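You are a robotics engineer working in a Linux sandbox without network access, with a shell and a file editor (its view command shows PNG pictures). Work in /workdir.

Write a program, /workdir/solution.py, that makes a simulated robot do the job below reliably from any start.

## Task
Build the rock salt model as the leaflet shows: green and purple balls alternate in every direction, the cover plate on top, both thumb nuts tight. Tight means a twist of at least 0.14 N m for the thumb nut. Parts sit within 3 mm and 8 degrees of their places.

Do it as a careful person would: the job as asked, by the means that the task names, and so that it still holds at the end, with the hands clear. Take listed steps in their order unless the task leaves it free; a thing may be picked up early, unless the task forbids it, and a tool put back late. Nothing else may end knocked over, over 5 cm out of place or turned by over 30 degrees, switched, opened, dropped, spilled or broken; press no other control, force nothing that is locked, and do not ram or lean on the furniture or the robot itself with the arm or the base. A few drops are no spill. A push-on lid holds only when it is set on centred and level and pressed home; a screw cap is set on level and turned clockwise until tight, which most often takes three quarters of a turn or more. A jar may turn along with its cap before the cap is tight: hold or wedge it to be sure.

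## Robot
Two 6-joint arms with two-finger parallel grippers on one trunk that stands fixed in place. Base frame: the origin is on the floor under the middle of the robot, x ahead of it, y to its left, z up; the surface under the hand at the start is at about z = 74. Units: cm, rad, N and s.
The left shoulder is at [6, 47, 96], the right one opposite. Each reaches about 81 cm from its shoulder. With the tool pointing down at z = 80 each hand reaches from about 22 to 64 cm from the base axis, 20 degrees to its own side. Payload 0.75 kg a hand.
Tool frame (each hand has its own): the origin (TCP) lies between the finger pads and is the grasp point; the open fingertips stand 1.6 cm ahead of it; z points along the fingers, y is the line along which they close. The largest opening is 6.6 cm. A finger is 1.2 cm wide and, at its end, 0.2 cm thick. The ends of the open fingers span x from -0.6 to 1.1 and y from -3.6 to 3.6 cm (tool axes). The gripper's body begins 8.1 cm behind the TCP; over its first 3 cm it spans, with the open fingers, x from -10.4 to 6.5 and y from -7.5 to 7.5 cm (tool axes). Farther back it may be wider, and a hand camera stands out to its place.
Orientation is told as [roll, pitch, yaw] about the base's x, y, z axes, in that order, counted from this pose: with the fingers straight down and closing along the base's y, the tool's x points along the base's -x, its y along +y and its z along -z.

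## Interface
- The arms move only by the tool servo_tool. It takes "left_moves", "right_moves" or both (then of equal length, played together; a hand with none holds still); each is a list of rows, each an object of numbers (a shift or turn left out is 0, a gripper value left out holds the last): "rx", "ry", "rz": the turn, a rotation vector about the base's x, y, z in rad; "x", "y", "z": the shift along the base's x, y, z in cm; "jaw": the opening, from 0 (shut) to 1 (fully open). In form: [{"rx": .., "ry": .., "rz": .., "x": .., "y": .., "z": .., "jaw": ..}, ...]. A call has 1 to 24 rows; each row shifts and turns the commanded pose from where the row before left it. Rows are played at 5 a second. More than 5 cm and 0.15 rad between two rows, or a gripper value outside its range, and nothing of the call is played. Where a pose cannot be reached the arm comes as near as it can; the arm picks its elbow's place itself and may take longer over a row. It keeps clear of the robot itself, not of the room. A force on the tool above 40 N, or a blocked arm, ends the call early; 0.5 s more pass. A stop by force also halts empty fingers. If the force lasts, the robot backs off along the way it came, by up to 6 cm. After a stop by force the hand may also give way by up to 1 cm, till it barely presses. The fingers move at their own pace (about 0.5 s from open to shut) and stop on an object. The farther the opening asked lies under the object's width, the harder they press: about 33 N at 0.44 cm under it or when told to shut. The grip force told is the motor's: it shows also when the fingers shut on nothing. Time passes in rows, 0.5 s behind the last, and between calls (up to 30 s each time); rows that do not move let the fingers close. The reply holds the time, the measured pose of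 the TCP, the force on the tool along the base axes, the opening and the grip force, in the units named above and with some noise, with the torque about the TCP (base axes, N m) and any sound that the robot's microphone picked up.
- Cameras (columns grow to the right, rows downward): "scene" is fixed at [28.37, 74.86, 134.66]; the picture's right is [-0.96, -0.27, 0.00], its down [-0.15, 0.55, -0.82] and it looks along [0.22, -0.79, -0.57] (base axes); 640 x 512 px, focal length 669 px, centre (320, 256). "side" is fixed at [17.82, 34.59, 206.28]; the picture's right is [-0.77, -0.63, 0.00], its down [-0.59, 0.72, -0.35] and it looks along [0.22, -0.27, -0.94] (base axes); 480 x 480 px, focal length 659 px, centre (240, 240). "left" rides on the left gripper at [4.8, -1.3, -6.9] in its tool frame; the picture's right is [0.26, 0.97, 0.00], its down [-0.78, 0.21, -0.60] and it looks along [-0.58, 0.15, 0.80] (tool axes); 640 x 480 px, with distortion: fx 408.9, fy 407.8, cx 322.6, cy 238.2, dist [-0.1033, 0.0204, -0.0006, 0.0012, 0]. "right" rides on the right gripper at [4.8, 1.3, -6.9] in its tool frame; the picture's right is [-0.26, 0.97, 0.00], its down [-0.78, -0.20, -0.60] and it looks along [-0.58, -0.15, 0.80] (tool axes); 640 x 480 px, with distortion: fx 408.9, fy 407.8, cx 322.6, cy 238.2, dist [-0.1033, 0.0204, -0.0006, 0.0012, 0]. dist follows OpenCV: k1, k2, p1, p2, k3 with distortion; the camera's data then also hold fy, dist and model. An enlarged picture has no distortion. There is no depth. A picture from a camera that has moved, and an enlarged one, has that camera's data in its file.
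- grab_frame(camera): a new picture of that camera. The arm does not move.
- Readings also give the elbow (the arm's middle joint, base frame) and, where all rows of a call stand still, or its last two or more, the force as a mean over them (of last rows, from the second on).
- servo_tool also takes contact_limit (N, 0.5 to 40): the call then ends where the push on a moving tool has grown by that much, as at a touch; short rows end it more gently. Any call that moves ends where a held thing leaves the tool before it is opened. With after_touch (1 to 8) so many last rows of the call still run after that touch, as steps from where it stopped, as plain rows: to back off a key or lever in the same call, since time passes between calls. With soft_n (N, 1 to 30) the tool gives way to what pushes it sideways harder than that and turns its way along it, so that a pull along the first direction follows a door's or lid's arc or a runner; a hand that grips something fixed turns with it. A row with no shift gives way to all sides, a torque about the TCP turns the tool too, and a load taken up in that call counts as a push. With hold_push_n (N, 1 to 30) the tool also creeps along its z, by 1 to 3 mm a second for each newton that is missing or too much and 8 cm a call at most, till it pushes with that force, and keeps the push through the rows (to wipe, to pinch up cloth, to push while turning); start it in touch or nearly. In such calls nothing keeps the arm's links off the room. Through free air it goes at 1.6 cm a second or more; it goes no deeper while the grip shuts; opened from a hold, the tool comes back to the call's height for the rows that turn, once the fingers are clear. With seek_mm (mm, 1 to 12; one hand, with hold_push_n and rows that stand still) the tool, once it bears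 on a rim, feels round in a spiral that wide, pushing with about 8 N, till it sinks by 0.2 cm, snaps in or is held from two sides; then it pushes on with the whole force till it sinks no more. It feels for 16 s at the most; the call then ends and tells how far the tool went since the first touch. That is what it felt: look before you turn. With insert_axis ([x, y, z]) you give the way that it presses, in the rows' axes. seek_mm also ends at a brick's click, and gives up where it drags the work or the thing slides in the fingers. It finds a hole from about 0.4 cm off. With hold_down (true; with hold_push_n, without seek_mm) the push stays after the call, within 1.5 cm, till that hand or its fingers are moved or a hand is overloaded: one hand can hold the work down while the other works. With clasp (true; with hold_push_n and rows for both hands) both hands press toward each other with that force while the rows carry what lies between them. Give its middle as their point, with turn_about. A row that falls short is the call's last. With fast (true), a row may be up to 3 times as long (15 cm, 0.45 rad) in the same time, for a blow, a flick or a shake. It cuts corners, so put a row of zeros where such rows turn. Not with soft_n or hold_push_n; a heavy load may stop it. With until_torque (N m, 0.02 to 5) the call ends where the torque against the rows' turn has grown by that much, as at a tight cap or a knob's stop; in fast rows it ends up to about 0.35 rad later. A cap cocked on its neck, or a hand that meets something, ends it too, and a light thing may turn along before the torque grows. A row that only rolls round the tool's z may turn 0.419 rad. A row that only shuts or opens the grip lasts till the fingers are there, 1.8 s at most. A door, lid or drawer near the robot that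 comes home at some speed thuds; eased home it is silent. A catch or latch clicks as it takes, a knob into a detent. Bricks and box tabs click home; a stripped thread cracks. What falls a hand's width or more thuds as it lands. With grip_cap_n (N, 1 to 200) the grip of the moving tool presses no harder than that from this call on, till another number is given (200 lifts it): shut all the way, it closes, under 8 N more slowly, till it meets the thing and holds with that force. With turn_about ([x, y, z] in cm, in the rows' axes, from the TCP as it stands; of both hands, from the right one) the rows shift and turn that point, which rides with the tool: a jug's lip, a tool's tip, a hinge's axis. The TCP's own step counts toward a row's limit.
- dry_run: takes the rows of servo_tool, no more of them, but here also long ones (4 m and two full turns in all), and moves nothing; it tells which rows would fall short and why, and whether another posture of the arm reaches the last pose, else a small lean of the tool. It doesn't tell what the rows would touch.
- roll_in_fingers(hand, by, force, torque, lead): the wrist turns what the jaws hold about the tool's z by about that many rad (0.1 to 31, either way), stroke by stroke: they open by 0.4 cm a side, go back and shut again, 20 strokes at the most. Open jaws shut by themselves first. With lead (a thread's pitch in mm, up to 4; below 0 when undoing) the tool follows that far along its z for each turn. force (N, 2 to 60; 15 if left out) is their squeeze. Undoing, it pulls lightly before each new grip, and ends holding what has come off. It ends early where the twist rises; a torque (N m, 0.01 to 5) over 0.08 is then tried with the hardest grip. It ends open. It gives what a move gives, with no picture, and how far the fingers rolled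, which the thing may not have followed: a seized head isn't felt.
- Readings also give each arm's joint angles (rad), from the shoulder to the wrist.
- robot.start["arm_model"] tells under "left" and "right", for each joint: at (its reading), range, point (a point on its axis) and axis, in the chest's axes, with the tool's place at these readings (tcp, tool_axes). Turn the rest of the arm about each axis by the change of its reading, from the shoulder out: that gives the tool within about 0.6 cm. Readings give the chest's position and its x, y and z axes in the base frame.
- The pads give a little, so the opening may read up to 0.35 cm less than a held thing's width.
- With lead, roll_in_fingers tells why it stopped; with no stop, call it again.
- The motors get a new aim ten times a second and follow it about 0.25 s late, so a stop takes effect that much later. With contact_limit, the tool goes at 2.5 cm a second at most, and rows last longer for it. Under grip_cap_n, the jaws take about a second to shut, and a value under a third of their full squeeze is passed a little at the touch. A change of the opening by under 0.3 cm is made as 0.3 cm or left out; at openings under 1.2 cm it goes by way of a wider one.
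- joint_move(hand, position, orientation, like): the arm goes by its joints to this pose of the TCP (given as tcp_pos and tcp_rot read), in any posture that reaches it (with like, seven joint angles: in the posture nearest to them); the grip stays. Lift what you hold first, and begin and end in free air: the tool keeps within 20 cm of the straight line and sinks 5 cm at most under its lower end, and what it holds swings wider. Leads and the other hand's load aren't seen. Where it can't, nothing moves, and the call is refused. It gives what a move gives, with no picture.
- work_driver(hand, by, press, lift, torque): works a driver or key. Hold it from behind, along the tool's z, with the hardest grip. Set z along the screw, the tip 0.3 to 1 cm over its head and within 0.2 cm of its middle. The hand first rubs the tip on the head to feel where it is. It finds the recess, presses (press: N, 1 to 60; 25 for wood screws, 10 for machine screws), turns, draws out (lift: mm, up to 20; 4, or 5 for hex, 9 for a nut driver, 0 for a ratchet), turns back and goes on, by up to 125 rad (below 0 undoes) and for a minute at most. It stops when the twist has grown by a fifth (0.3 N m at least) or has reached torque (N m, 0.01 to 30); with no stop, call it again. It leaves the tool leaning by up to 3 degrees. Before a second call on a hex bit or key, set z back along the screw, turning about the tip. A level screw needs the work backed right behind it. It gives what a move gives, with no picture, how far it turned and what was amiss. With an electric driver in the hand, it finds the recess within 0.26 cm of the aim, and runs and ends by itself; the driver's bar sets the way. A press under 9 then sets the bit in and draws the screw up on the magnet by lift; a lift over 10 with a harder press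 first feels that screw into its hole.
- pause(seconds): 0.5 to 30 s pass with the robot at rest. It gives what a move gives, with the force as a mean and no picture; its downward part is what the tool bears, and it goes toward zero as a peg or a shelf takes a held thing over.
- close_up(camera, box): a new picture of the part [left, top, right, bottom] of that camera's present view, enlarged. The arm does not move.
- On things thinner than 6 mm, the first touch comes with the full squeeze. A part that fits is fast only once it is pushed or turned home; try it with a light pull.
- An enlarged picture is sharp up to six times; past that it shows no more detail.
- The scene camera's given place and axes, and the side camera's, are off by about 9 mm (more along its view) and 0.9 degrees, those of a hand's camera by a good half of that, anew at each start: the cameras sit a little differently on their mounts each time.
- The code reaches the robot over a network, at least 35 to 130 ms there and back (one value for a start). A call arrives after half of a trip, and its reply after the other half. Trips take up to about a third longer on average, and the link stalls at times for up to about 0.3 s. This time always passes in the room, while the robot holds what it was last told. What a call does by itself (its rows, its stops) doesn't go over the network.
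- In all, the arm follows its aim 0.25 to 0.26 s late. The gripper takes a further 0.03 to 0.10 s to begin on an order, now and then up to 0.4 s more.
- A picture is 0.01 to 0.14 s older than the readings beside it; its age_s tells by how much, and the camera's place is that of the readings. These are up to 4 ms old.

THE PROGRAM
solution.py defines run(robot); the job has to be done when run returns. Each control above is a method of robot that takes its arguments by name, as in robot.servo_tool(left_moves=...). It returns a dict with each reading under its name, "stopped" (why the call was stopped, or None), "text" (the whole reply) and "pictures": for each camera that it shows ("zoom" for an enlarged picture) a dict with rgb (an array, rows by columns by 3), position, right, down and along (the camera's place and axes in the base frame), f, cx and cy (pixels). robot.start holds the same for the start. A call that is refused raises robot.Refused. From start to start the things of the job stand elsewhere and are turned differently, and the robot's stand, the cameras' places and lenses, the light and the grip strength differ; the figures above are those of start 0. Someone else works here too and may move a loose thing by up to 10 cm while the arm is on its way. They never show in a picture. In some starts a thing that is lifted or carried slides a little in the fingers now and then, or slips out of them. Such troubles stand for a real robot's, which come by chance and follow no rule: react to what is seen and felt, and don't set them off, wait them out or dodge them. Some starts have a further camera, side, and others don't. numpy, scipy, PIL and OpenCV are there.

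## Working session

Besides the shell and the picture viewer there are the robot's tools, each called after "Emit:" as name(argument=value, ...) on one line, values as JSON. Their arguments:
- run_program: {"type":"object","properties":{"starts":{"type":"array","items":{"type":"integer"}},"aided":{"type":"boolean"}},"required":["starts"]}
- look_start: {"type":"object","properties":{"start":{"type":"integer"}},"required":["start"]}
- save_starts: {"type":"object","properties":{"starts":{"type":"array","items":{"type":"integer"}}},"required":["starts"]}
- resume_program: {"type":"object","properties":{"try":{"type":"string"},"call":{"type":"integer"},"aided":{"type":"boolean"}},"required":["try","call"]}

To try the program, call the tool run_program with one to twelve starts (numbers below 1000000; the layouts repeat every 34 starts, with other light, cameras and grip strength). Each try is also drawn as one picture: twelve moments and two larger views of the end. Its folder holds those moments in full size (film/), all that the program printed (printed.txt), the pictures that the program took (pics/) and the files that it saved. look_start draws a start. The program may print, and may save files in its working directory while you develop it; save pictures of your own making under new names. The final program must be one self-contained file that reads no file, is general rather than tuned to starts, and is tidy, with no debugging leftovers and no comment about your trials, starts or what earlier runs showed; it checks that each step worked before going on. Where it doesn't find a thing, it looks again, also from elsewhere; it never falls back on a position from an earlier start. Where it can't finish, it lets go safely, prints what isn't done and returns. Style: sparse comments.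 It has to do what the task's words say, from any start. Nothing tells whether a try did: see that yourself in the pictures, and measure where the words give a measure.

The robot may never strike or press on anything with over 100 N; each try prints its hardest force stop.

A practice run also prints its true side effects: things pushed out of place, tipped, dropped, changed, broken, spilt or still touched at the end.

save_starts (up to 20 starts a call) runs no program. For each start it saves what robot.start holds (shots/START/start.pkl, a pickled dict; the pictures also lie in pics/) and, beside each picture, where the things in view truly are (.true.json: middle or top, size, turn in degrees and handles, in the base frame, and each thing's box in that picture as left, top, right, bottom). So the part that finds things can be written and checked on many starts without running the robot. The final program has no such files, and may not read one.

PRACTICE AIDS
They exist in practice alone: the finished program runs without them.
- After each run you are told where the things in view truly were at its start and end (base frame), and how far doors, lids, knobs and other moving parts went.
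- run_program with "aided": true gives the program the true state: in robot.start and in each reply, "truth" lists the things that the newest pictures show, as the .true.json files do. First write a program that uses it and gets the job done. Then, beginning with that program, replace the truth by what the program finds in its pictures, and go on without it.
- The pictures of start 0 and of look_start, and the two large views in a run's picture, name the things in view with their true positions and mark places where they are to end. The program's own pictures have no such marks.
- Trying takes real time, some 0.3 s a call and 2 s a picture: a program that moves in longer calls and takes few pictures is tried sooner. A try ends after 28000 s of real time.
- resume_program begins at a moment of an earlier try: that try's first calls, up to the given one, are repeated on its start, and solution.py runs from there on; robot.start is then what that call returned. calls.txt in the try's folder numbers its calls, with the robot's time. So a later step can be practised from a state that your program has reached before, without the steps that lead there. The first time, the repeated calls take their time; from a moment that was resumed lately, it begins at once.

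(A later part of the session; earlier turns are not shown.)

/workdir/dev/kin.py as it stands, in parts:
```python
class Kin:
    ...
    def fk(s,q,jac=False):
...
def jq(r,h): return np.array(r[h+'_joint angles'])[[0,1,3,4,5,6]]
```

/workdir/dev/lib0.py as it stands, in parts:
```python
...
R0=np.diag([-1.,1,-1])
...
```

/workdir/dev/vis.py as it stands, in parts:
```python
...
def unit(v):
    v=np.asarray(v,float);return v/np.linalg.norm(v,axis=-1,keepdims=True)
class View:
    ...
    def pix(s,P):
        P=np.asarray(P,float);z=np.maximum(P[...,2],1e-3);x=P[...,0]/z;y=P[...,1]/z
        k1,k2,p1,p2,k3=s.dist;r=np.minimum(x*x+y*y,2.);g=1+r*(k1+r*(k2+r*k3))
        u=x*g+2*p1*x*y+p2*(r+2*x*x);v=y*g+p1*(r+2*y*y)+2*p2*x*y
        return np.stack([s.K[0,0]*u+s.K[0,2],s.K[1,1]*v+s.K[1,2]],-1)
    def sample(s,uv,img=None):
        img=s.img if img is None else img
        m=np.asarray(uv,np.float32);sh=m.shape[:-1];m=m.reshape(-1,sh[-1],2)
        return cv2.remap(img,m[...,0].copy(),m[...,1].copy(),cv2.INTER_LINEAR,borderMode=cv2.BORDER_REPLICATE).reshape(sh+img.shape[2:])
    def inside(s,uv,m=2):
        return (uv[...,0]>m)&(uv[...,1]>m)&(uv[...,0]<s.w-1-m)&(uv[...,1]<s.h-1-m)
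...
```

View /workdir/dev/t.png

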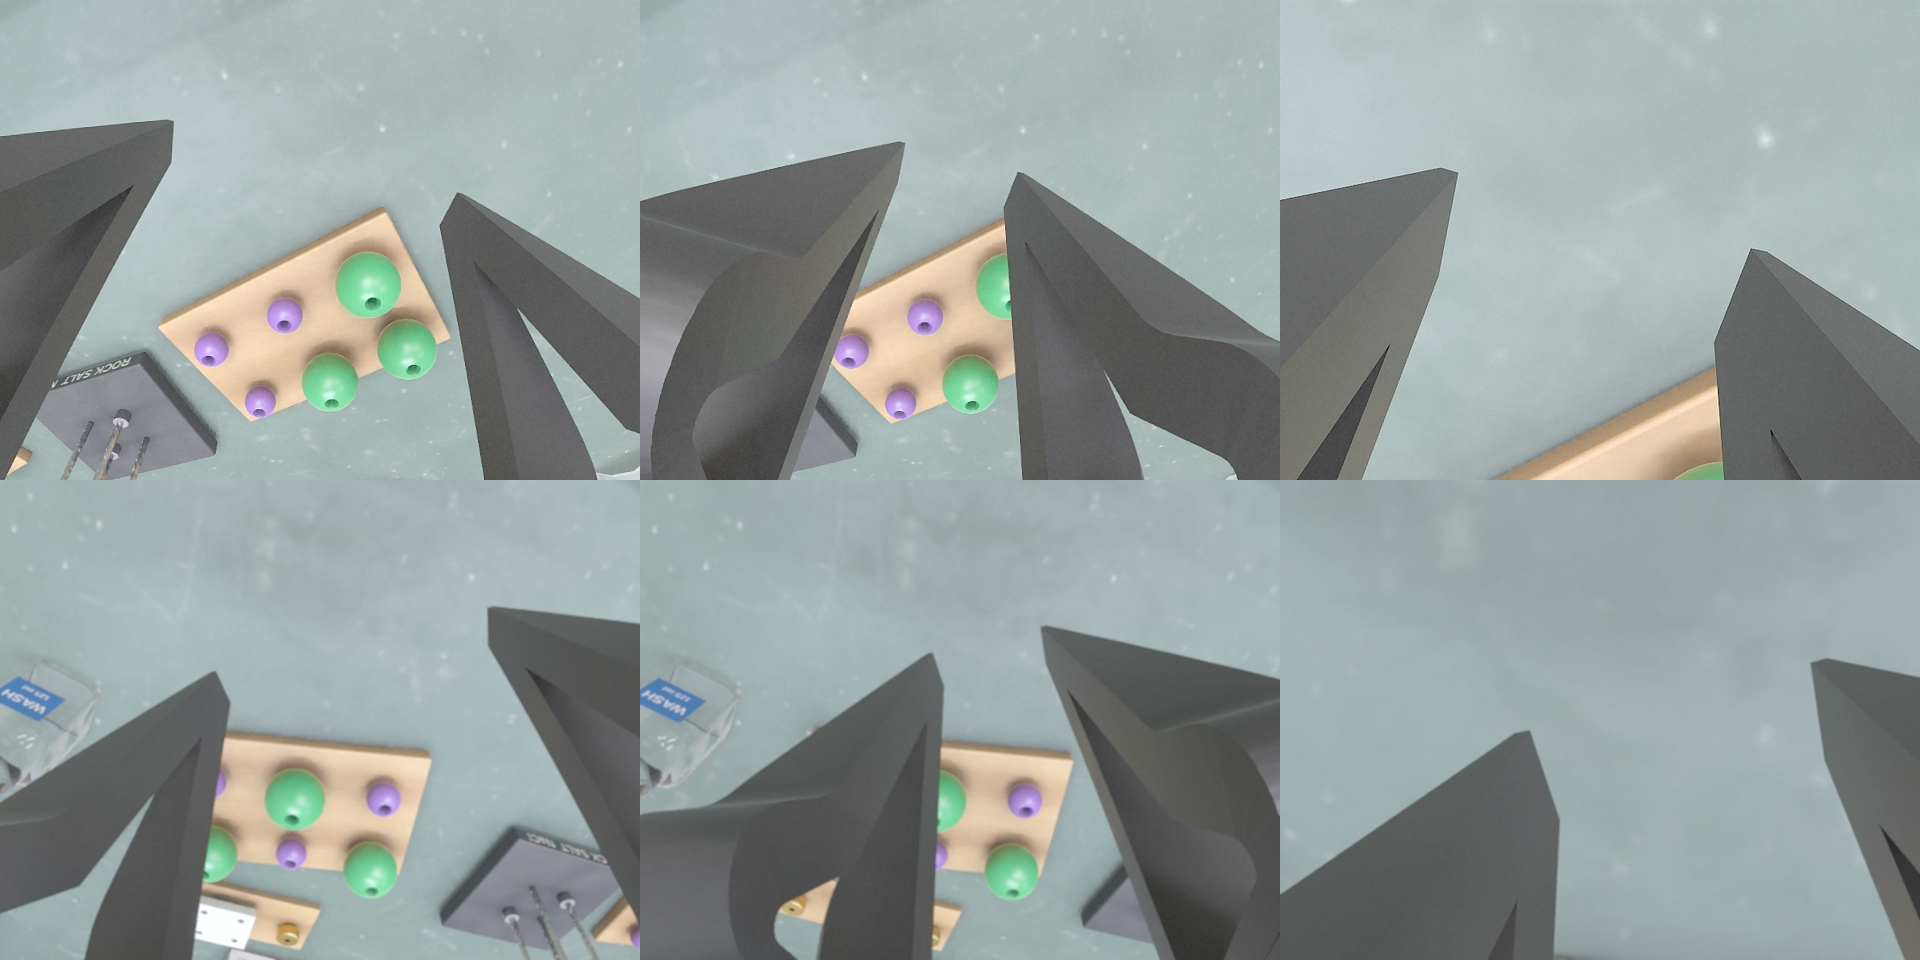

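```bash
cd /workdir; cat dev/lib0.py dev/kin.py dev/vis.py - > dev/c.py <<'E'
from scipy.optimize import minimize
np.set_printoptions(precision=3,suppress=True,linewidth=220)
res=pickle.load(open('dev/cal.pkl','rb'))
F0=np.array([[1.8,1.2,-2.],[.5,.2,1.6],[.5,0,1.6],[-.5,0,1.6],[-1.5,0,-2.]])
def fpts(F,gap):
    P=[];T=[];S=[]
    for sg in(1,-1):
        G=F*[1,sg,1]+[0,sg*gap/2,0]
        for a,b,n in((0,1,10),(2,3,5),(3,4,10)):
            t=np.linspace(.15,.85,n)[:,None];P.append(G[a]+(G[b]-G[a])*t);T.append(np.tile(unit(G[b]-G[a])*sg,(n,1)))
    return np.concatenate(P),np.concatenate(T)
def pj(v,m,cm,P,T):
    pc=m[0]+cm[:3];Rc=m[1]@Ro.from_rotvec(cm[3:]).as_matrix()
    u=v.pix((P-pc)@Rc);t=unit(v.pix((P+.01*T-pc)@Rc)-u);return u,np.c_[-t[:,1],t[:,0]]
sets=[]
for s in ('2','7','13'):
    st,log=pickle.load(open(f'runs/009_start{s}/log.pkl','rb'))
    for h in('left','right'):
        V=[(View(r['pictures'][h]),rd) for c,rd,r in log if c==h]
        S=[]
        for x in res:
            if x[0]!='008_start'+s or x[1]!=h: continue
            _,_,rd,p,R,A,B,KK,m=x
            K=Kin({'arm_model':m,'chest axes':np.eye(3),'chest position':[0,0,96]},h)
            tcp=np.array(rd[h+'_tcp_pos']);Rr=Ro.from_euler('xyz',rd[h+'_tcp_rot']).as_matrix()@R0
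            if len(A)==0: continue
            k=(np.linalg.norm(A,axis=1)<33);_,_,J=K.fk(jq(rd,h),True)
            Jw=J[:3]+np.cross(J[3:].T,-12*Rr[:,2]).T;tau=-Jw[2]/np.array([50,50,35,8,8,8])
            S.append((J,tau,tcp,Rr,p,R,A[k],B[k]))
        m=(np.mean([x[3].T@(x[4]-x[2]) for x in S],0),Ro.from_matrix([x[3].T@x[5] for x in S]).mean().as_matrix())
        sets.append(dict(h=h,V=V,S=S[1:],m=m,s=s))
pickle.dump(sets,open('dev/sets.pkl','wb'))
# corners from silhouettes
for z in sets:
    for v,rd in z['V'][:1]+z['V'][2:3]:
        g=cv2.GaussianBlur(v.img.mean(2),(0,0),1);thr=np.median(g[:80])*.45
        cs=sorted(cv2.findContours((g<thr).astype(np.uint8),cv2.RETR_EXTERNAL,cv2.CHAIN_APPROX_NONE)[0],key=len)[-2:]
        print(z['s'],z['h'],rd[z['h']+'_finger_gap'],[[tuple(map(int,p)) for p in cv2.approxPolyDP(c,1.5,True)[:,0] if p[1]<260] for c in cs])
        P=F0[[2,3]]+[0,rd[z['h']+'_finger_gap']/2,0];print('    pred',pj(v,z['m'],np.zeros(6),np.r_[P,P*[1,-1,1]],np.ones((4,3)))[0].round().tolist())
E
python3 dev/c.py
```

```text
2 left 6.6 [[(172, 122), (146, 122), (0, 137), (119, 251), (169, 163)], [(457, 194), (440, 226), (487, 209)]]
    pred [[459.0, 203.0], [442.0, 234.0], [188.0, 138.0], [185.0, 176.0]]
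2 left 2.6 [[(261, 143), (133, 169), (50, 188), (0, 202), (238, 214), (238, 208), (233, 213), (232, 211), (236, 206), (233, 203), (234, 199), (240, 195), (240, 193), (236, 192), (236, 189), (241, 187), (240, 184), (243, 182), (241, 175), (246, 174), (245, 171), (251, 165), (247, 165), (252, 162), (251, 159), (262, 146)], [(378, 173), (364, 208), (460, 224), (389, 178)]]
    pred [[383.0, 184.0], [369.0, 218.0], [275.0, 158.0], [267.0, 195.0]]
2 right 6.6 [[(490, 128), (490, 167), (537, 248), (639, 145)], [(214, 193), (209, 194), (226, 252), (225, 242), (228, 221)]]
    pred [[459.0, 140.0], [462.0, 178.0], [187.0, 204.0], [204.0, 235.0]]
2 right 2.6 [[(404, 147), (402, 149), (410, 188), (440, 253), (443, 254), (639, 200), (492, 165)], [(291, 175), (285, 176), (205, 232), (178, 248), (169, 257), (301, 204)]]
    pred [[371.0, 160.0], [379.0, 196.0], [263.0, 185.0], [277.0, 219.0]]
7 left 6.59 [[(463, 192), (449, 218), (449, 225), (455, 251), (492, 207)], [(212, 133), (131, 147), (0, 174), (210, 168), (213, 144)]]
    pred [[456.0, 207.0], [440.0, 238.0], [188.0, 144.0], [185.0, 181.0]]
7 left 2.61 [[(394, 176), (382, 203), (382, 221), (386, 242), (383, 252), (386, 255), (505, 245), (398, 176)], [(292, 151), (287, 151), (163, 194), (109, 216), (57, 203), (34, 210), (14, 226), (5, 237), (3, 243), (18, 247), (19, 249), (25, 249), (45, 256), (64, 256), (70, 259), (77, 257), (276, 213), (273, 216), (268, 228), (266, 227), (266, 217), (287, 173), (293, 155)]]
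    pred [[381.0, 189.0], [368.0, 222.0], [274.0, 163.0], [266.0, 199.0]]
7 right 6.59 [[(445, 127), (448, 164), (489, 244), (639, 150), (495, 131)], [(175, 194), (192, 225)]]
    pred [[462.0, 142.0], [465.0, 180.0], [191.0, 206.0], [207.0, 237.0]]
7 right 2.61 [[(250, 175), (240, 179), (258, 258), (263, 212), (261, 201)], [(360, 147), (359, 151), (367, 179), (373, 183), (372, 185), (369, 184), (369, 186), (375, 189), (376, 197), (380, 200), (379, 202), (382, 204), (384, 211), (386, 209), (388, 213), (387, 221), (379, 209), (377, 210), (639, 193), (592, 207), (582, 207), (478, 176)]]
    pred [[375.0, 162.0], [382.0, 198.0], [266.0, 187.0], [280.0, 221.0]]
13 left 6.6 [[(203, 146), (0, 186), (201, 180), (204, 157)], [(450, 206), (437, 231), (456, 207)]]
    pred [[458.0, 206.0], [441.0, 237.0], [189.0, 143.0], [186.0, 181.0]]
13 left 2.59 [[(381, 189), (371, 215), (372, 236), (370, 242), (373, 248), (387, 190)], [(281, 164), (150, 208), (92, 231), (82, 230), (53, 221), (40, 220), (19, 227), (0, 241), (0, 259), (263, 227), (234, 258), (282, 168)]]
    pred [[382.0, 188.0], [369.0, 221.0], [276.0, 163.0], [268.0, 199.0]]
13 right 6.6 [[(184, 195), (171, 200), (193, 258), (199, 224)], [(459, 127), (461, 165), (507, 251), (639, 149), (468, 126)]]
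    pred [[464.0, 140.0], [467.0, 178.0], [191.0, 204.0], [208.0, 236.0]]
13 right 2.59 [[(371, 147), (374, 160), (379, 164), (382, 175), (385, 173), (387, 175), (382, 183), (387, 180), (391, 182), (392, 190), (395, 194), (394, 203), (397, 205), (398, 211), (397, 213), (394, 210), (391, 211), (394, 223), (408, 257), (639, 212), (634, 214), (615, 212), (503, 179), (395, 151)], [(260, 176), (255, 176), (270, 221), (273, 208)]]
    pred [[376.0, 160.0], [383.0, 196.0], [268.0, 186.0], [281.0, 219.0]]
```

```bash
cd /workdir; cat dev/lib0.py dev/kin.py dev/vis.py - > dev/c.py <<'E'
import itertools
np.set_printoptions(precision=3,suppress=True,linewidth=220)
sets=pickle.load(open('dev/sets.pkl','rb'))
F0=np.array([[1.8,1.2,-2.],[.85,.2,1.6],[.85,0,1.6],[-.2,0,1.6],[-1.5,0,-2.]])
def fpts(F,gap):
    P=[];T=[]
    for sg in(1,-1):
        G=F*[1,sg,1]+[0,sg*gap/2,0]
        for a,b,n in((0,1,10),(2,3,6),(3,4,10)):
            t=np.linspace(.15,.85,n)[:,None];P.append(G[a]+(G[b]-G[a])*t);T.append(np.tile(unit(G[b]-G[a])*sg,(n,1)))
    return np.concatenate(P),np.concatenate(T)
def pj(v,m,cm,P,T):
    pc=m[0]+cm[:3];Rc=m[1]@Ro.from_rotvec(cm[3:]).as_matrix()
    u=v.pix((P-pc)@Rc);t=unit(v.pix((P+.01*T-pc)@Rc)-u);return u,np.c_[-t[:,1],t[:,0]]
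def snap(v,u,n,W):
    off=np.arange(-W-1,W+1.01,.5);pr=np.log(v.sample(u+off[:,None,None]*n).mean(-1)+15)
    g=pr[2:]-pr[:-2];g=cv2.GaussianBlur(g,(1,5),1);k=g.argmax(0);i=np.arange(len(u))
    pr=v.sample(u+off[:,None,None]*n).mean(-1);g2=pr[2:]-pr[:-2]
    w=np.maximum(g2-.5*g2[k,i],0)*(np.abs(np.arange(len(g))[:,None]-k)<=4);o=(w*off[1:-1,None]).sum(0)/(w.sum(0)+1e-9)
    return u+o[:,None]*n,g[k,i]
init={('2','left'):[-.12,.25,.15],('2','right'):[.3,-.72,-.15],('7','left'):[.45,-.59,-.93],('7','right'):[.07,.04,-.32],('13','left'):[.81,-.27,-.8],('13','right'):[0,-.06,-.1]}
X=[]
for z in sets:
    z['keys']=sorted({tuple(b) for s in z['S'] for b in s[7]});z['idx']=[[z['keys'].index(tuple(b)) for b in s[7]] for s in z['S']]
    x=np.zeros(18+3*len(z['keys']));x[12:15]=init[z['s'],z['h']];X.append(x)
def mkF(f):
    F=F0.copy();F[0,:2]+=f[:2];F[1]+=[f[2],f[3],f[4]];F[2]+=[f[2],0,f[4]];F[3]+=[f[5],0,f[6]];F[4,0]+=f[7];F[:,1]+=f[8];F[4,1]+=f[9];return F
def rs(z,x,f):
    o=x[:6];g=x[6:12];cm=x[12:18];P=np.array(z['keys'])+x[18:].reshape(-1,3);E=[]
    for (J,tau,tcp,Rr,p,R,A,B),ix in zip(z['S'],z['idx']):
        t=J@(o+g*tau);dR=Ro.from_rotvec(t[3:]).as_matrix()
        pc=tcp+t[:3]+dR@(p-tcp+Rr@cm[:3]);Rc=dR@R@Ro.from_rotvec(cm[3:]).as_matrix()
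        E.append(((unit((P[ix]-pc)@Rc)-unit(A))*409).ravel()/.6)
    F=mkF(f);G=[]
    for (v,rd),(uo,n,ok) in zip(z['V'],z['E']):
        u,_=pj(v,z['m'],cm,*fpts(F,rd[z['h']+'_finger_gap']));G.append(((u-uo)*n).sum(1)[ok]/1.)
    z['res']=np.concatenate(G)
    return np.r_[np.concatenate(E),z['res'],o/.04,g/np.array([1,20,10,5,5,1])*1e3,cm[:3]/.6,cm[3:]/.008,x[18:]/.03]
f=np.zeros(10)
from scipy.sparse import lil_matrix
for W in (22,12,6,3):
    for z,x in zip(sets,X):
        z['E']=[]
        for v,rd in z['V']:
            u,n=pj(v,z['m'],x[12:18],*fpts(mkF(f),rd[z['h']+'_finger_gap']));uo,g=snap(v,u,n,W);z['E'].append((uo,n,(g>.08)&v.inside(u)))
    ns=np.cumsum([10]+[len(x) for x in X]);ms=np.cumsum([0]+[len(rs(z,x,f)) for z,x in zip(sets,X)])
    sp=lil_matrix((ms[-1],ns[-1]));sp[:,:10]=1
    for i in range(6): sp[ms[i]:ms[i+1],ns[i]:ns[i+1]]=1
    y=np.r_[f,np.concatenate(X)]
    for it in range(4):
        f=y[:10];X=[y[ns[i]:ns[i+1]] for i in range(6)];J=np.zeros((ms[-1],ns[-1]));r=np.zeros(ms[-1])
        for i,z in enumerate(sets):
            r0=rs(z,X[i],f);r[ms[i]:ms[i+1]]=r0
            for k in range(10): d=np.zeros(10);d[k]=1e-5;J[ms[i]:ms[i+1],k]=(rs(z,X[i],f+d)-r0)/1e-5
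            for k in range(len(X[i])): d=np.zeros(len(X[i]));d[k]=1e-5;J[ms[i]:ms[i+1],ns[i]+k]=(rs(z,X[i]+d,f)-r0)/1e-5
        w=1/(1+(r/(W/3+1))**2);y=y-np.linalg.solve(J.T@(J*w[:,None])+1e-1*np.eye(len(y)),J.T@(w*r))
    f=y[:10];X=[y[ns[i]:ns[i+1]] for i in range(6)]
    print(W,mkF(f).round(3).tolist(),[np.median(abs(z['res'])).round(2) for z in sets])
ims=[]
for z,x in zip(sets,X):
    print(z['s'],z['h'],x[:6]/D,x[6:12]/D,x[12:15],x[15:18]/D,np.median(abs(rs(z,x,f)[:300]))*.6)
    v,rd=z['V'][2];im=(255*(v.img/255)**.55).astype(np.uint8)[:,:,::-1].copy()
    for u in pj(v,z['m'],x[12:18],*fpts(mkF(f),rd[z['h']+'_finger_gap']))[0]: cv2.circle(im,tuple(u.round().astype(int)),1,(0,0,255),-1)
    ims.append(im[100:340,100:540])
cv2.imwrite('dev/t.png',np.vstack([np.hstack(ims[:3]),np.hstack(ims[3:])]))
E
time python3 dev/c.py
```

```text
22 [[1.576, 1.571, -2.0], [0.812, 0.193, 1.511], [0.812, 0.003, 1.511], [-0.151, 0.003, 1.508], [-1.532, 0.397, -2.0]] [np.float64(0.35), np.float64(0.24), np.float64(0.29), np.float64(0.41), np.float64(0.25), np.float64(0.34)]
12 [[1.534, 1.732, -2.0], [0.815, 0.194, 1.546], [0.815, -0.003, 1.546], [-0.168, -0.003, 1.551], [-1.506, 0.382, -2.0]] [np.float64(0.21), np.float64(0.12), np.float64(0.22), np.float64(0.24), np.float64(0.15), np.float64(0.27)]
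6 [[1.528, 1.753, -2.0], [0.816, 0.193, 1.553], [0.816, -0.004, 1.553], [-0.168, -0.004, 1.552], [-1.472, 0.363, -2.0]] [np.float64(0.18), np.float64(0.13), np.float64(0.15), np.float64(0.19), np.float64(0.14), np.float64(0.2)]
3 [[1.527, 1.755, -2.0], [0.815, 0.193, 1.555], [0.815, -0.006, 1.555], [-0.167, -0.006, 1.552], [-1.457, 0.356, -2.0]] [np.float64(0.17), np.float64(0.11), np.float64(0.15), np.float64(0.17), np.float64(0.13), np.float64(0.16)]
2 left [ 0.695  0.003 -0.079 -1.596 -0.425 -0.293] [ 0.    -0.002  0.2    0.188 -0.247 -0.   ] [-0.107  0.289  0.104] [ 0.358  0.13  -0.293] 0.13046739813295694
2 right [ 0.652 -2.099  1.714 -0.733 -2.915 -0.107] [ 0.     1.541 -0.241  0.441 -0.303  0.   ] [ 0.222 -0.704 -0.368] [ 0.528 -0.06  -0.256] 0.1904291154141288
7 left [-0.249  0.312  0.169  0.47   0.036 -1.285] [ 0.    -0.382 -0.135  0.202  0.008  0.   ] [ 0.409 -0.495 -0.916] [-0.598  0.049  0.427] 0.17020157935716562
7 right [-1.866  0.847 -0.564  4.111  2.121 -5.296] [ 0.    -0.701 -0.182  0.2    0.232 -0.   ] [-0.028  0.348 -0.351] [ 0.177 -0.184  0.132] 0.21418809697574967
13 left [-0.082  1.173 -0.975 -0.194  1.354 -0.435] [ 0.    -0.689  0.073  0.026 -0.17   0.   ] [ 0.713 -0.183 -0.991] [ 0.423 -0.207 -0.176] 0.12482411769170808
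13 right [-0.497  0.801 -0.493  0.791  1.094 -0.927] [ 0.    -0.838  0.203 -0.211  0.142  0.   ] [ 0.021  0.112 -0.171] [ 0.044 -0.091  0.08 ] 0.16089173422223507
real	0m9.420s
user	0m10.928s
sys	0m0.167s
```

View /workdir/dev/t.png

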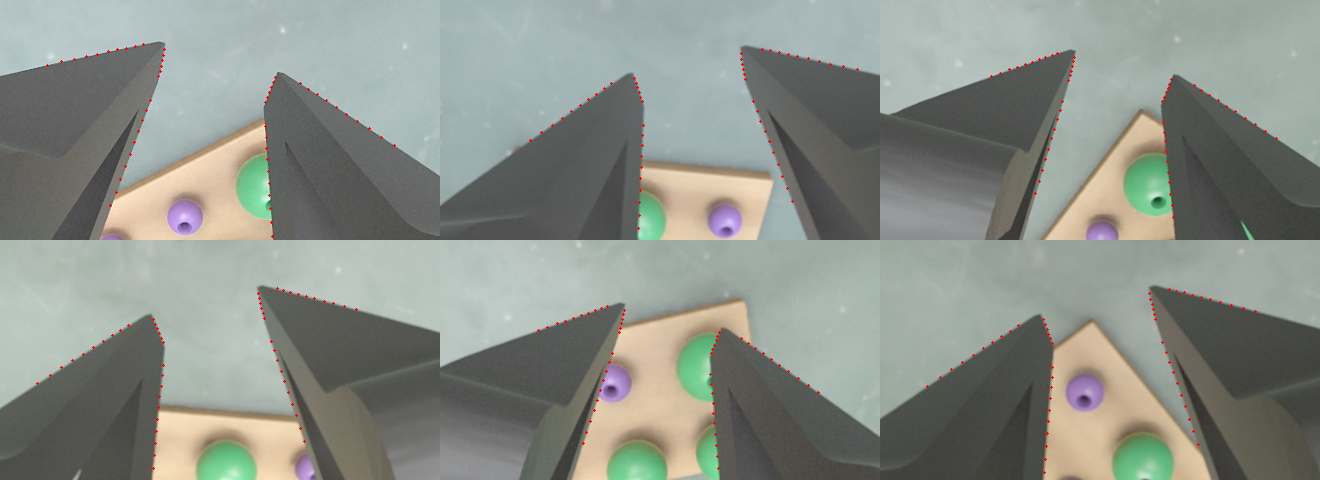

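```bash
cd /workdir
mkdir -p src; cat > src/10_arm.py <<'E'
"""Builds the rock salt model: twelve balls, the cover plate and two thumb nuts. Units: cm, rad, N."""
import itertools

import cv2
import numpy as np
from scipy.optimize import least_squares
from scipy.spatial.transform import Rotation

DEG = np.pi / 180
UP = np.array([0., 0., 1.])
TOOL_DOWN = np.diag([-1., 1., -1.])
MAX_GAP = 6.6


class Failed(Exception):
    pass


def unit(v):
    v = np.asarray(v, float)
    return v / (np.linalg.norm(v, axis=-1, keepdims=True) + 1e-12)


def norm(v):
    return np.linalg.norm(v, axis=-1)


def rot(vector):
    return Rotation.from_rotvec(vector).as_matrix()


def rotvec(matrix):
    return Rotation.from_matrix(matrix).as_rotvec()


def wrap(angle, period=2 * np.pi):
    return (angle + period / 2) % period - period / 2


def heading(azimuth):
    return np.array([np.cos(azimuth), np.sin(azimuth), 0.])


def attitude(azimuth, tilt):
    """Tool axes with a level closing line and the fingers leaning from straight down toward azimuth."""
    return rot(UP * azimuth) @ rot([0, -tilt, 0]) @ TOOL_DOWN


def apply(matrix, vector):
    return (matrix @ vector[..., None])[..., 0]


class Arm:
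    """One arm. Poses are true ones: the joint readings corrected by the calibration `cal`."""

    JOINTS = [0, 1, 3, 4, 5, 6]
    SLACK = np.array([5, 12, 5, 5, 4, 8]) * 1e-3
    # joint offsets, sag of three joints, shift and lean of the base, shift and turn of the camera
    CAL_SIGMA = np.r_[[.03] * 3, [.05] * 3, .012, .006, .004, [.3] * 3, [.003] * 2, [.6] * 3, [.008] * 3]

    def __init__(self, robot, side):
        self.robot, self.side = robot, side
        start = robot.start
        model = start["arm_model"][side]
        chest, origin = np.array(start["chest axes"]).T, np.array(start["chest position"])
        self.zero = np.array(model["at"])[self.JOINTS]
        self.limits = np.array(model["range"])[self.JOINTS]
        self.axes = unit(np.array(model["axis"])[self.JOINTS] @ chest.T)
        self.points = np.array(model["point"])[self.JOINTS] @ chest.T + origin
        self.home = chest @ model["tcp"] + origin, rot(rotvec(chest @ np.array(model["tool_axes"]).T))
        self.shoulder = self.points[1]
        self.sign = np.sign(self.shoulder[1])
        self.cal = np.zeros(len(self.CAL_SIGMA))
        self.lag = np.zeros(6)
        self.read(start)
        camera = View(start["pictures"][side])
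        p, R = self.forward(self.q)
        self.mount = R.T @ (camera.p - p), R.T @ camera.R

    def forward(self, q, jacobian=False):
        q = np.asarray(q, float)
        R, t = np.eye(3), np.zeros(3)
        axes, points = [], []
        for i, (axis, point) in enumerate(zip(self.axes, self.points)):
            axes.append(R @ axis)
            points.append(R @ point + t)
            turn = rot((q[..., i] - self.zero[i])[..., None] * axis)
            t = t + apply(R, point - turn @ point)
            R = R @ turn
        p, R = R @ self.home[0] + t, R @ self.home[1]
        if not jacobian:
            return p, R
        return p, R, np.r_[np.cross(axes, p - np.array(points)).T, np.array(axes).T]

    def true(self, q, cal=None):
        cal = self.cal if cal is None else cal
        q = np.asarray(q, float)
        pitch = np.cumsum(q[..., [1, 2, 4]], axis=-1)
        sag = np.zeros_like(q)
        sag[..., 4] = np.cos(pitch[..., 2] - 1.57)
        sag[..., 2] = .8 * np.cos(pitch[..., 1] - 1.57) + .3 * sag[..., 4]
        sag[..., 1] = .5 * np.sin(pitch[..., 0] + .2) + .6 * sag[..., 2]
        p, R = self.forward(q + cal[:6] + sag * [0, cal[6], cal[7], 0, cal[8], 0])
        lean = rot(np.r_[cal[12:14], 0])
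        return (p - self.shoulder) @ lean.T + self.shoulder + cal[9:12], lean @ R

    def eye(self, cal=None):
        """The hand camera's place and axes in the tool frame."""
        cal = self.cal if cal is None else cal
        return self.mount[0] + cal[14:17], self.mount[1] @ rot(cal[17:20])

    def inverse(self, p, R, q=None, model=None):
        q = np.array(self.q if q is None else q)
        for _ in range(40):
            at, axes = (model or self.true)(q)
            J = self.forward(q, True)[2] * np.array([1, 1, 1, 20, 20, 20])[:, None]
            miss = np.r_[p - at, 20 * rotvec(R @ axes.T)]
            if norm(miss) < 2e-3:
                break
            step = np.linalg.solve(J.T @ J + .02 * np.eye(6), J.T @ miss)
            q += step * min(1, .3 / (np.abs(step).max() + 1e-12))
        return q

    def stretch(self, p, R):
        return norm(p - 20 * R[:, 2] - self.shoulder)

    def bearing(self, p):
        return np.arctan2(p[1] - self.shoulder[1], p[0] - self.shoulder[0])

    def read(self, reply):
        side = self.side
        self.reply = reply
        R = Rotation.from_euler("xyz", reply[side + "_tcp_rot"]).as_matrix() @ TOOL_DOWN
        joints = np.array(reply[side + "_joint angles"])[self.JOINTS]
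        self.q = self.inverse(np.array(reply[side + "_tcp_pos"]), R, joints, self.forward)
        self.gap = reply[side + "_finger_gap"]
        self.force = np.array(reply[side + "_contact_force"])

    def pose(self):
        return self.true(self.q)

    def play(self, aims, gap=None, **options):
        """Leads the joints' aim through `aims`. Returns why the call was stopped, or None."""
        before, start = self.q, self.q + self.lag
        p, R = self.forward(np.array([start, *aims]))
        rows = []
        for i in range(len(aims)):
            step = np.r_[p[i + 1] - p[i], rotvec(R[i + 1] @ R[i].T)]
            parts = int(max(norm(step[:3]) / 4.9, norm(step[3:]) / .147)) + 1
            rows += [dict(zip(("x", "y", "z", "rx", "ry", "rz"), (step / parts).tolist())) for _ in range(parts)]
        if gap is not None:
            rows[0]["jaw"] = float(np.clip(gap / MAX_GAP, 0, 1))
        for i in range(0, len(rows), 24):
            self.read(self.robot.servo_tool(**{self.side + "_moves": rows[i:i + 24]}, **options))
            if self.reply["stopped"]:
                self.lag = np.zeros(6)
                return self.reply["stopped"]
        moved = self.q - before
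        self.lag = np.clip(aims[-1] - self.q, -self.SLACK, self.SLACK)
        self.lag = np.where((np.abs(moved) > .006) & (moved * (aims[-1] - start) > 0), self.drag, self.lag)

    def follow(self, path, gap=None, **options):
        """Moves along joint readings `path`, with each aim ahead by the joint's dead band."""
        aims, last, self.drag = [], self.q, self.lag
        for q in path:
            self.drag = np.where(np.abs(q - last) > 8e-4, np.sign(q - last) * self.SLACK, self.drag)
            last = np.where(np.abs(q - last) > 8e-4, q, last)
            aims.append(q + self.drag)
        return self.play(aims, gap, **options)

    def line(self, p, R, start=None, pace=3.):
        """Joint readings along a straight move that eases in and out."""
        q = self.q if start is None else start
        p0, R0 = self.true(q)
        turn = rotvec(R @ R0.T)
        count = int(1.4 * max(norm(p - p0) / pace, norm(turn) / .13)) + 2
        path = []
        for t in (1 - np.cos(np.pi * np.arange(1, count + 1) / count)) / 2:
            q = self.inverse(p0 + t * (p - p0), rot(t * turn) @ R0, q)
            path.append(q)
        return path

    def move(self, p, R=None, pace=3., **options):
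        return self.follow(self.line(np.asarray(p, float), self.pose()[1] if R is None else R, pace=pace), **options)
E
cat > src/20_view.py <<'E'


class View:
    """A picture with its camera's lens, place `p` and axes `R`."""

    def __init__(self, picture):
        self.image = np.asarray(picture["rgb"], np.float32)
        self.height, self.width = self.image.shape[:2]
        self.f = picture["f"]
        self.lens = np.array([[self.f, 0, picture["cx"] - .5],
                              [0, picture.get("fy", self.f), picture["cy"] - .5], [0, 0, 1]])
        self.dist = np.array(picture.get("dist", np.zeros(5)), float)
        self.p = np.array(picture["position"], float)
        self.R = rot(rotvec(np.c_[picture["right"], picture["down"], picture["along"]]))

    def rays(self, pixels):
        flat = cv2.undistortPointsIter(np.asarray(pixels, float).reshape(-1, 1, 2), self.lens, self.dist,
                                       None, None, (3, 20, 1e-7)).reshape(-1, 2)
        return unit(np.c_[flat, np.ones(len(flat))])

    def pixels(self, local):
        """Pixels of points in the camera's frame."""
        depth = np.maximum(local[..., 2], 1e-3)
        x, y = local[..., 0] / depth, local[..., 1] / depth
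        k1, k2, p1, p2, k3 = self.dist
        r = np.minimum(x * x + y * y, 2.)
        gain = 1 + r * (k1 + r * (k2 + r * k3))
        u = x * gain + 2 * p1 * x * y + p2 * (r + 2 * x * x)
        v = y * gain + p1 * (r + 2 * y * y) + 2 * p2 * x * y
        return np.stack([self.lens[0, 0] * u + self.lens[0, 2], self.lens[1, 1] * v + self.lens[1, 2]], -1)

    def local(self, points):
        return (np.asarray(points, float) - self.p) @ self.R

    def project(self, points):
        return self.pixels(self.local(points))

    def inside(self, pixels, margin=2):
        u, v = pixels[..., 0], pixels[..., 1]
        return (u > margin) & (v > margin) & (u < self.width - 1 - margin) & (v < self.height - 1 - margin)

    def sample(self, pixels, image=None):
        image = self.image if image is None else image
        grid = np.clip(pixels, -9, 9999).astype(np.float32).reshape(-1, pixels.shape[-2], 2)
        values = cv2.remap(image, grid, None, cv2.INTER_LINEAR, borderMode=cv2.BORDER_REPLICATE)
        return values.reshape(pixels.shape[:-1] + image.shape[2:])
E
cat src/10_arm.py src/20_view.py - > solution.py <<'E'
import pickle
def run(robot):
    rng=np.random.default_rng(0);out=[]
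    a=Arm(robot,'right');P=np.array([51.5,0,91.5]);R=attitude(a.bearing(P),35*DEG)
    a.move(P+[-3,-3,4],R);a.move(P,R)
    for mode in ('direct','runup','runup_side'):
        for k in range(14):
            T=P+rng.uniform(-.4,.4,3);a.move(T+[-2,-2,2],R);a.move(T,R);E=[a.pose()[0]-T];qt=a.inverse(T,R);Q=[a.q-qt]
            aim=T.copy()
            for i in range(5):
                if mode=='direct': a.follow([qt])
                else:
                    back=[0,0,1] if mode=='runup' else -1.*R[:,2]+.5*R[:,1]
                    p1=a.line(T+back,R);a.follow(p1+a.line(T,R,p1[-1],pace=.5))
                E.append(a.pose()[0]-T);Q.append(a.q-qt)
            out.append((mode,np.array(E)@attitude(a.bearing(P),0)*[-1,1,-1],np.array(Q)))
    pickle.dump(out,open('o.pkl','wb'))
E
cat > dev/a.py <<'E'
import pickle,numpy as np,glob
np.set_printoptions(precision=1,suppress=True,linewidth=200)
for d in sorted(glob.glob('runs/*/o.pkl'))[-2:]:
  o=pickle.load(open(d,'rb'))
  for m in dict.fromkeys(x[0] for x in o):
    E=np.array([x[1] for x in o if x[0]==m])*10;Q=np.array([x[2] for x in o if x[0]==m])*1e3
    print(d,m,'rms mm rad',np.sqrt((E**2).mean(0))[:,0],'tan',np.sqrt((E**2).mean(0))[:,1],'z',np.sqrt((E**2).mean(0))[:,2],'q rms',np.sqrt((Q[:,2:]**2).mean((0,1))),'first',Q[:,0].mean(0),Q[:,0].std(0))
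    print('   best lateral',np.sort(np.hypot(E[...,0],E[...,1]).min(1)))
E
```

```text
(no output)
```

Emit:
run_program(starts=[2,7])

```text
start 2: the program ran to its end; ended at 417 s after 296 calls; force stops 0; side effects: none; picture: runs/010_start2/film.png
truly, at the start (base frame, cm): sodium ball middle [52.9, -20.7, 76.3], turned -75.0 degrees; sodium ball middle [48.4, -28.1, 76.3], turned -75.0 degrees; chloride ball middle [54.4, -26.5, 77.2], turned -75.0 degrees; chloride ball middle [51.3, -14.9, 77.2], turned -75.0 degrees; sodium ball middle [45.3, -16.6, 76.3], turned -75.0 degrees; sodium ball middle [51.9, 13.9, 76.3], turned -81.0 degrees; chloride ball middle [46.9, -22.3, 77.2], turned -75.0 degrees; chloride ball middle [51.1, 19.9, 77.2], turned -81.0 degrees; sodium ball middle [45.8, 13.0, 76.3], turned -81.0 degrees; sodium ball middle [44.9, 18.9, 76.3], turned -81.0 degrees; chloride ball middle [50.2, 25.8, 77.2], turned -81.0 degrees; chloride ball middle [44.0, 24.9, 77.2], turned -81.0 degrees; cover plate middle [64.8, -23.7, 76.0], turned -87.0 degrees; thumb nut middle [64.4, -17.3, 75.5], turned 93.0 degrees; thumb nut middle [65.2, -30.1, 75.5], turned 93.0 degrees; peg board middle [49.9, -21.5, 75.1], turned -75.0 degrees
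truly, at the end (base frame, cm): sodium ball middle [52.9, -20.7, 76.3], turned -75.0 degrees; sodium ball middle [48.4, -28.1, 76.3], turned -75.0 degrees; chloride ball middle [54.4, -26.5, 77.2], turned -75.0 degrees; chloride ball middle [51.3, -14.9, 77.2], turned -75.0 degrees; sodium ball middle [45.3, -16.6, 76.3], turned -75.0 degrees; sodium ball middle [51.9, 13.9, 76.3], turned -81.0 degrees; chloride ball middle [46.9, -22.3, 77.2], turned -75.0 degrees; chloride ball middle [51.1, 19.9, 77.2], turned -81.0 degrees; sodium ball middle [45.8, 13.0, 76.3], turned -81.0 degrees; sodium ball middle [44.9, 18.9, 76.3], turned -81.0 degrees; chloride ball middle [50.2, 25.8, 77.2], turned -81.0 degrees; chloride ball middle [44.0, 24.9, 77.2], turned -81.0 degrees; cover plate middle [64.8, -23.7, 76.0], turned -87.0 degrees; thumb nut middle [64.4, -17.3, 75.5], turned 93.0 degrees; thumb nut middle [65.2, -30.1, 75.5], turned 93.0 degrees; lattice stand middle [51.5, 1.0, 80.9], turned -90.0 degrees

start 7: the program ran to its end; ended at 420 s after 296 calls; force stops 0; side effects: none; picture: runs/010_start7/film.png
truly, at the start (base frame, cm): sodium ball middle [50.5, -18.2, 76.3], turned -76.0 degrees; sodium ball middle [45.9, -25.5, 76.3], turned -76.0 degrees; chloride ball middle [51.9, -24.0, 77.2], turned -76.0 degrees; chloride ball middle [49.0, -12.4, 77.2], turned -76.0 degrees; sodium ball middle [43.0, -13.9, 76.3], turned -76.0 degrees; sodium ball middle [55.6, 18.2, 76.3], turned -55.0 degrees; chloride ball middle [44.5, -19.7, 77.2], turned -76.0 degrees; chloride ball middle [52.2, 23.1, 77.2], turned -55.0 degrees; sodium ball middle [50.6, 14.7, 76.3], turned -55.0 degrees; sodium ball middle [47.1, 19.5, 76.3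], turned -55.0 degrees; chloride ball middle [48.7, 28.0, 77.2], turned -55.0 degrees; chloride ball middle [43.6, 24.4, 77.2], turned -55.0 degrees; cover plate middle [65.7, -14.2, 76.0], turned -84.0 degrees; thumb nut middle [65.0, -7.8, 75.5], turned 96.0 degrees; thumb nut middle [66.4, -20.6, 75.5], turned 96.0 degrees; peg board middle [49.6, 21.3, 75.1], turned -55.0 degrees
truly, at the end (base frame, cm): sodium ball middle [50.5, -18.2, 76.3], turned -76.0 degrees; sodium ball middle [45.9, -25.5, 76.3], turned -76.0 degrees; chloride ball middle [51.9, -24.0, 77.2], turned -76.0 degrees; chloride ball middle [49.0, -12.4, 77.2], turned -76.0 degrees; sodium ball middle [43.0, -13.9, 76.3], turned -76.0 degrees; sodium ball middle [55.6, 18.2, 76.3], turned -55.0 degrees; chloride ball middle [44.5, -19.7, 77.2], turned -76.0 degrees; chloride ball middle [52.2, 23.1, 77.2], turned -55.0 degrees; sodium ball middle [50.6, 14.7, 76.3], turned -55.0 degrees; sodium ball middle [47.1, 19.5, 76.3], turned -55.0 degrees; chloride ball middle [48.7, 28.0, 77.2], turned -55.0 degrees; chloride ball middle [43.6, 24.4, 77.2], turned -55.0 degrees; cover plate middle [65.7, -14.2, 76.0], turned -84.0 degrees; thumb nut middle [65.0, -7.8, 75.5], turned 96.0 degrees; thumb nut middle [66.4, -20.6, 75.5], turned 96.0 degrees; lattice stand middle [51.5, 1.0, 80.9], turned -90.0 degrees
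```

```bash
cd /workdir; python3 dev/a.py
```

```text
runs/010_start2/o.pkl direct rms mm rad [4.1 0.8 1.6 1.2 1.  1.1] tan [1.4 1.4 1.  1.2 1.2 1.5] z [2.2 0.5 1.2 1.1 1.1 1.4] q rms [1.4 2.7 5.1 5.5 6.5 6.7] first [  0.7 -10.7  24.    1.5  -5.5  -0.4] [1.6 2.9 6.6 8.7 6.9 9.2]
   best lateral [0.1 0.1 0.2 0.2 0.3 0.4 0.5 0.5 0.6 0.6 0.8 1.  1.1 2.1]
runs/010_start2/o.pkl runup rms mm rad [3.7 2.8 0.7 0.8 0.7 0.7] tan [1.4 1.6 1.1 1.6 1.6 1.5] z [2.2 3.4 1.3 1.9 2.4 2.6] q rms [ 1.4  2.7  6.2  9.   6.2 11.7] first [ 0.8 -8.4 19.5  1.9 -2.  -1.1] [1.7 2.  4.5 6.3 5.3 6.1]
   best lateral [0.  0.4 0.4 0.4 0.5 0.6 0.6 0.6 0.7 1.  1.1 1.1 1.2 1.4]
runs/010_start2/o.pkl runup_side rms mm rad [4.2 1.8 0.9 1.1 0.7 0.9] tan [1.1 1.4 0.9 0.6 0.7 0.7] z [2.2 0.6 0.8 1.2 0.9 1.2] q rms [1.4 2.9 6.3 4.9 7.  5.5] first [  0.4 -10.6  23.5  -0.1  -4.3   2.4] [0.9 3.4 7.4 7.  7.5 8. ]
   best lateral [0.1 0.2 0.2 0.2 0.3 0.3 0.5 0.5 0.6 0.6 0.6 0.6 0.7 1. ]
runs/010_start7/o.pkl direct rms mm rad [3.8 0.6 1.6 1.1 0.9 0.9] tan [1.7 1.9 1.6 0.8 1.3 0.9] z [1.6 0.5 1.  1.6 1.7 1.4] q rms [1.6 3.  5.4 7.  5.3 8.6] first [ -0.6 -11.3  23.7   0.1  -6.5  -1.2] [2.2 2.4 4.8 7.  6.  9.6]
   best lateral [0.2 0.3 0.4 0.5 0.7 0.7 0.7 0.8 0.8 0.9 0.9 0.9 1.1 1.6]
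runs/010_start7/o.pkl runup rms mm rad [3.4 2.3 0.4 0.5 0.7 0.5] tan [1.4 0.9 1.4 1.7 1.5 1.7] z [1.4 2.8 1.9 2.3 2.3 2.5] q rms [ 1.6  3.1  4.6 10.9  5.5 13.6] first [-0.8 -9.2 19.  -0.5 -3.6 -2.3] [1.7 2.9 5.8 4.7 5.9 8.5]
   best lateral [0.2 0.3 0.4 0.5 0.5 0.6 0.7 1.1 1.2 1.3 1.4 1.4 1.7 1.7]
runs/010_start7/o.pkl runup_side rms mm rad [3.7 1.6 0.9 1.3 1.  0.8] tan [1.2 1.1 0.5 0.8 0.6 0.7] z [1.1 0.9 0.9 0.9 1.2 1.5] q rms [1.4 3.3 7.8 6.1 7.5 5.4] first [ -0.8 -11.5  22.1   2.3  -5.   -1.6] [1.3 2.3 3.9 7.2 4.5 8.3]
   best lateral [0.1 0.2 0.3 0.3 0.3 0.5 0.5 0.5 0.5 0.6 0.7 0.8 0.9 1. ]
```

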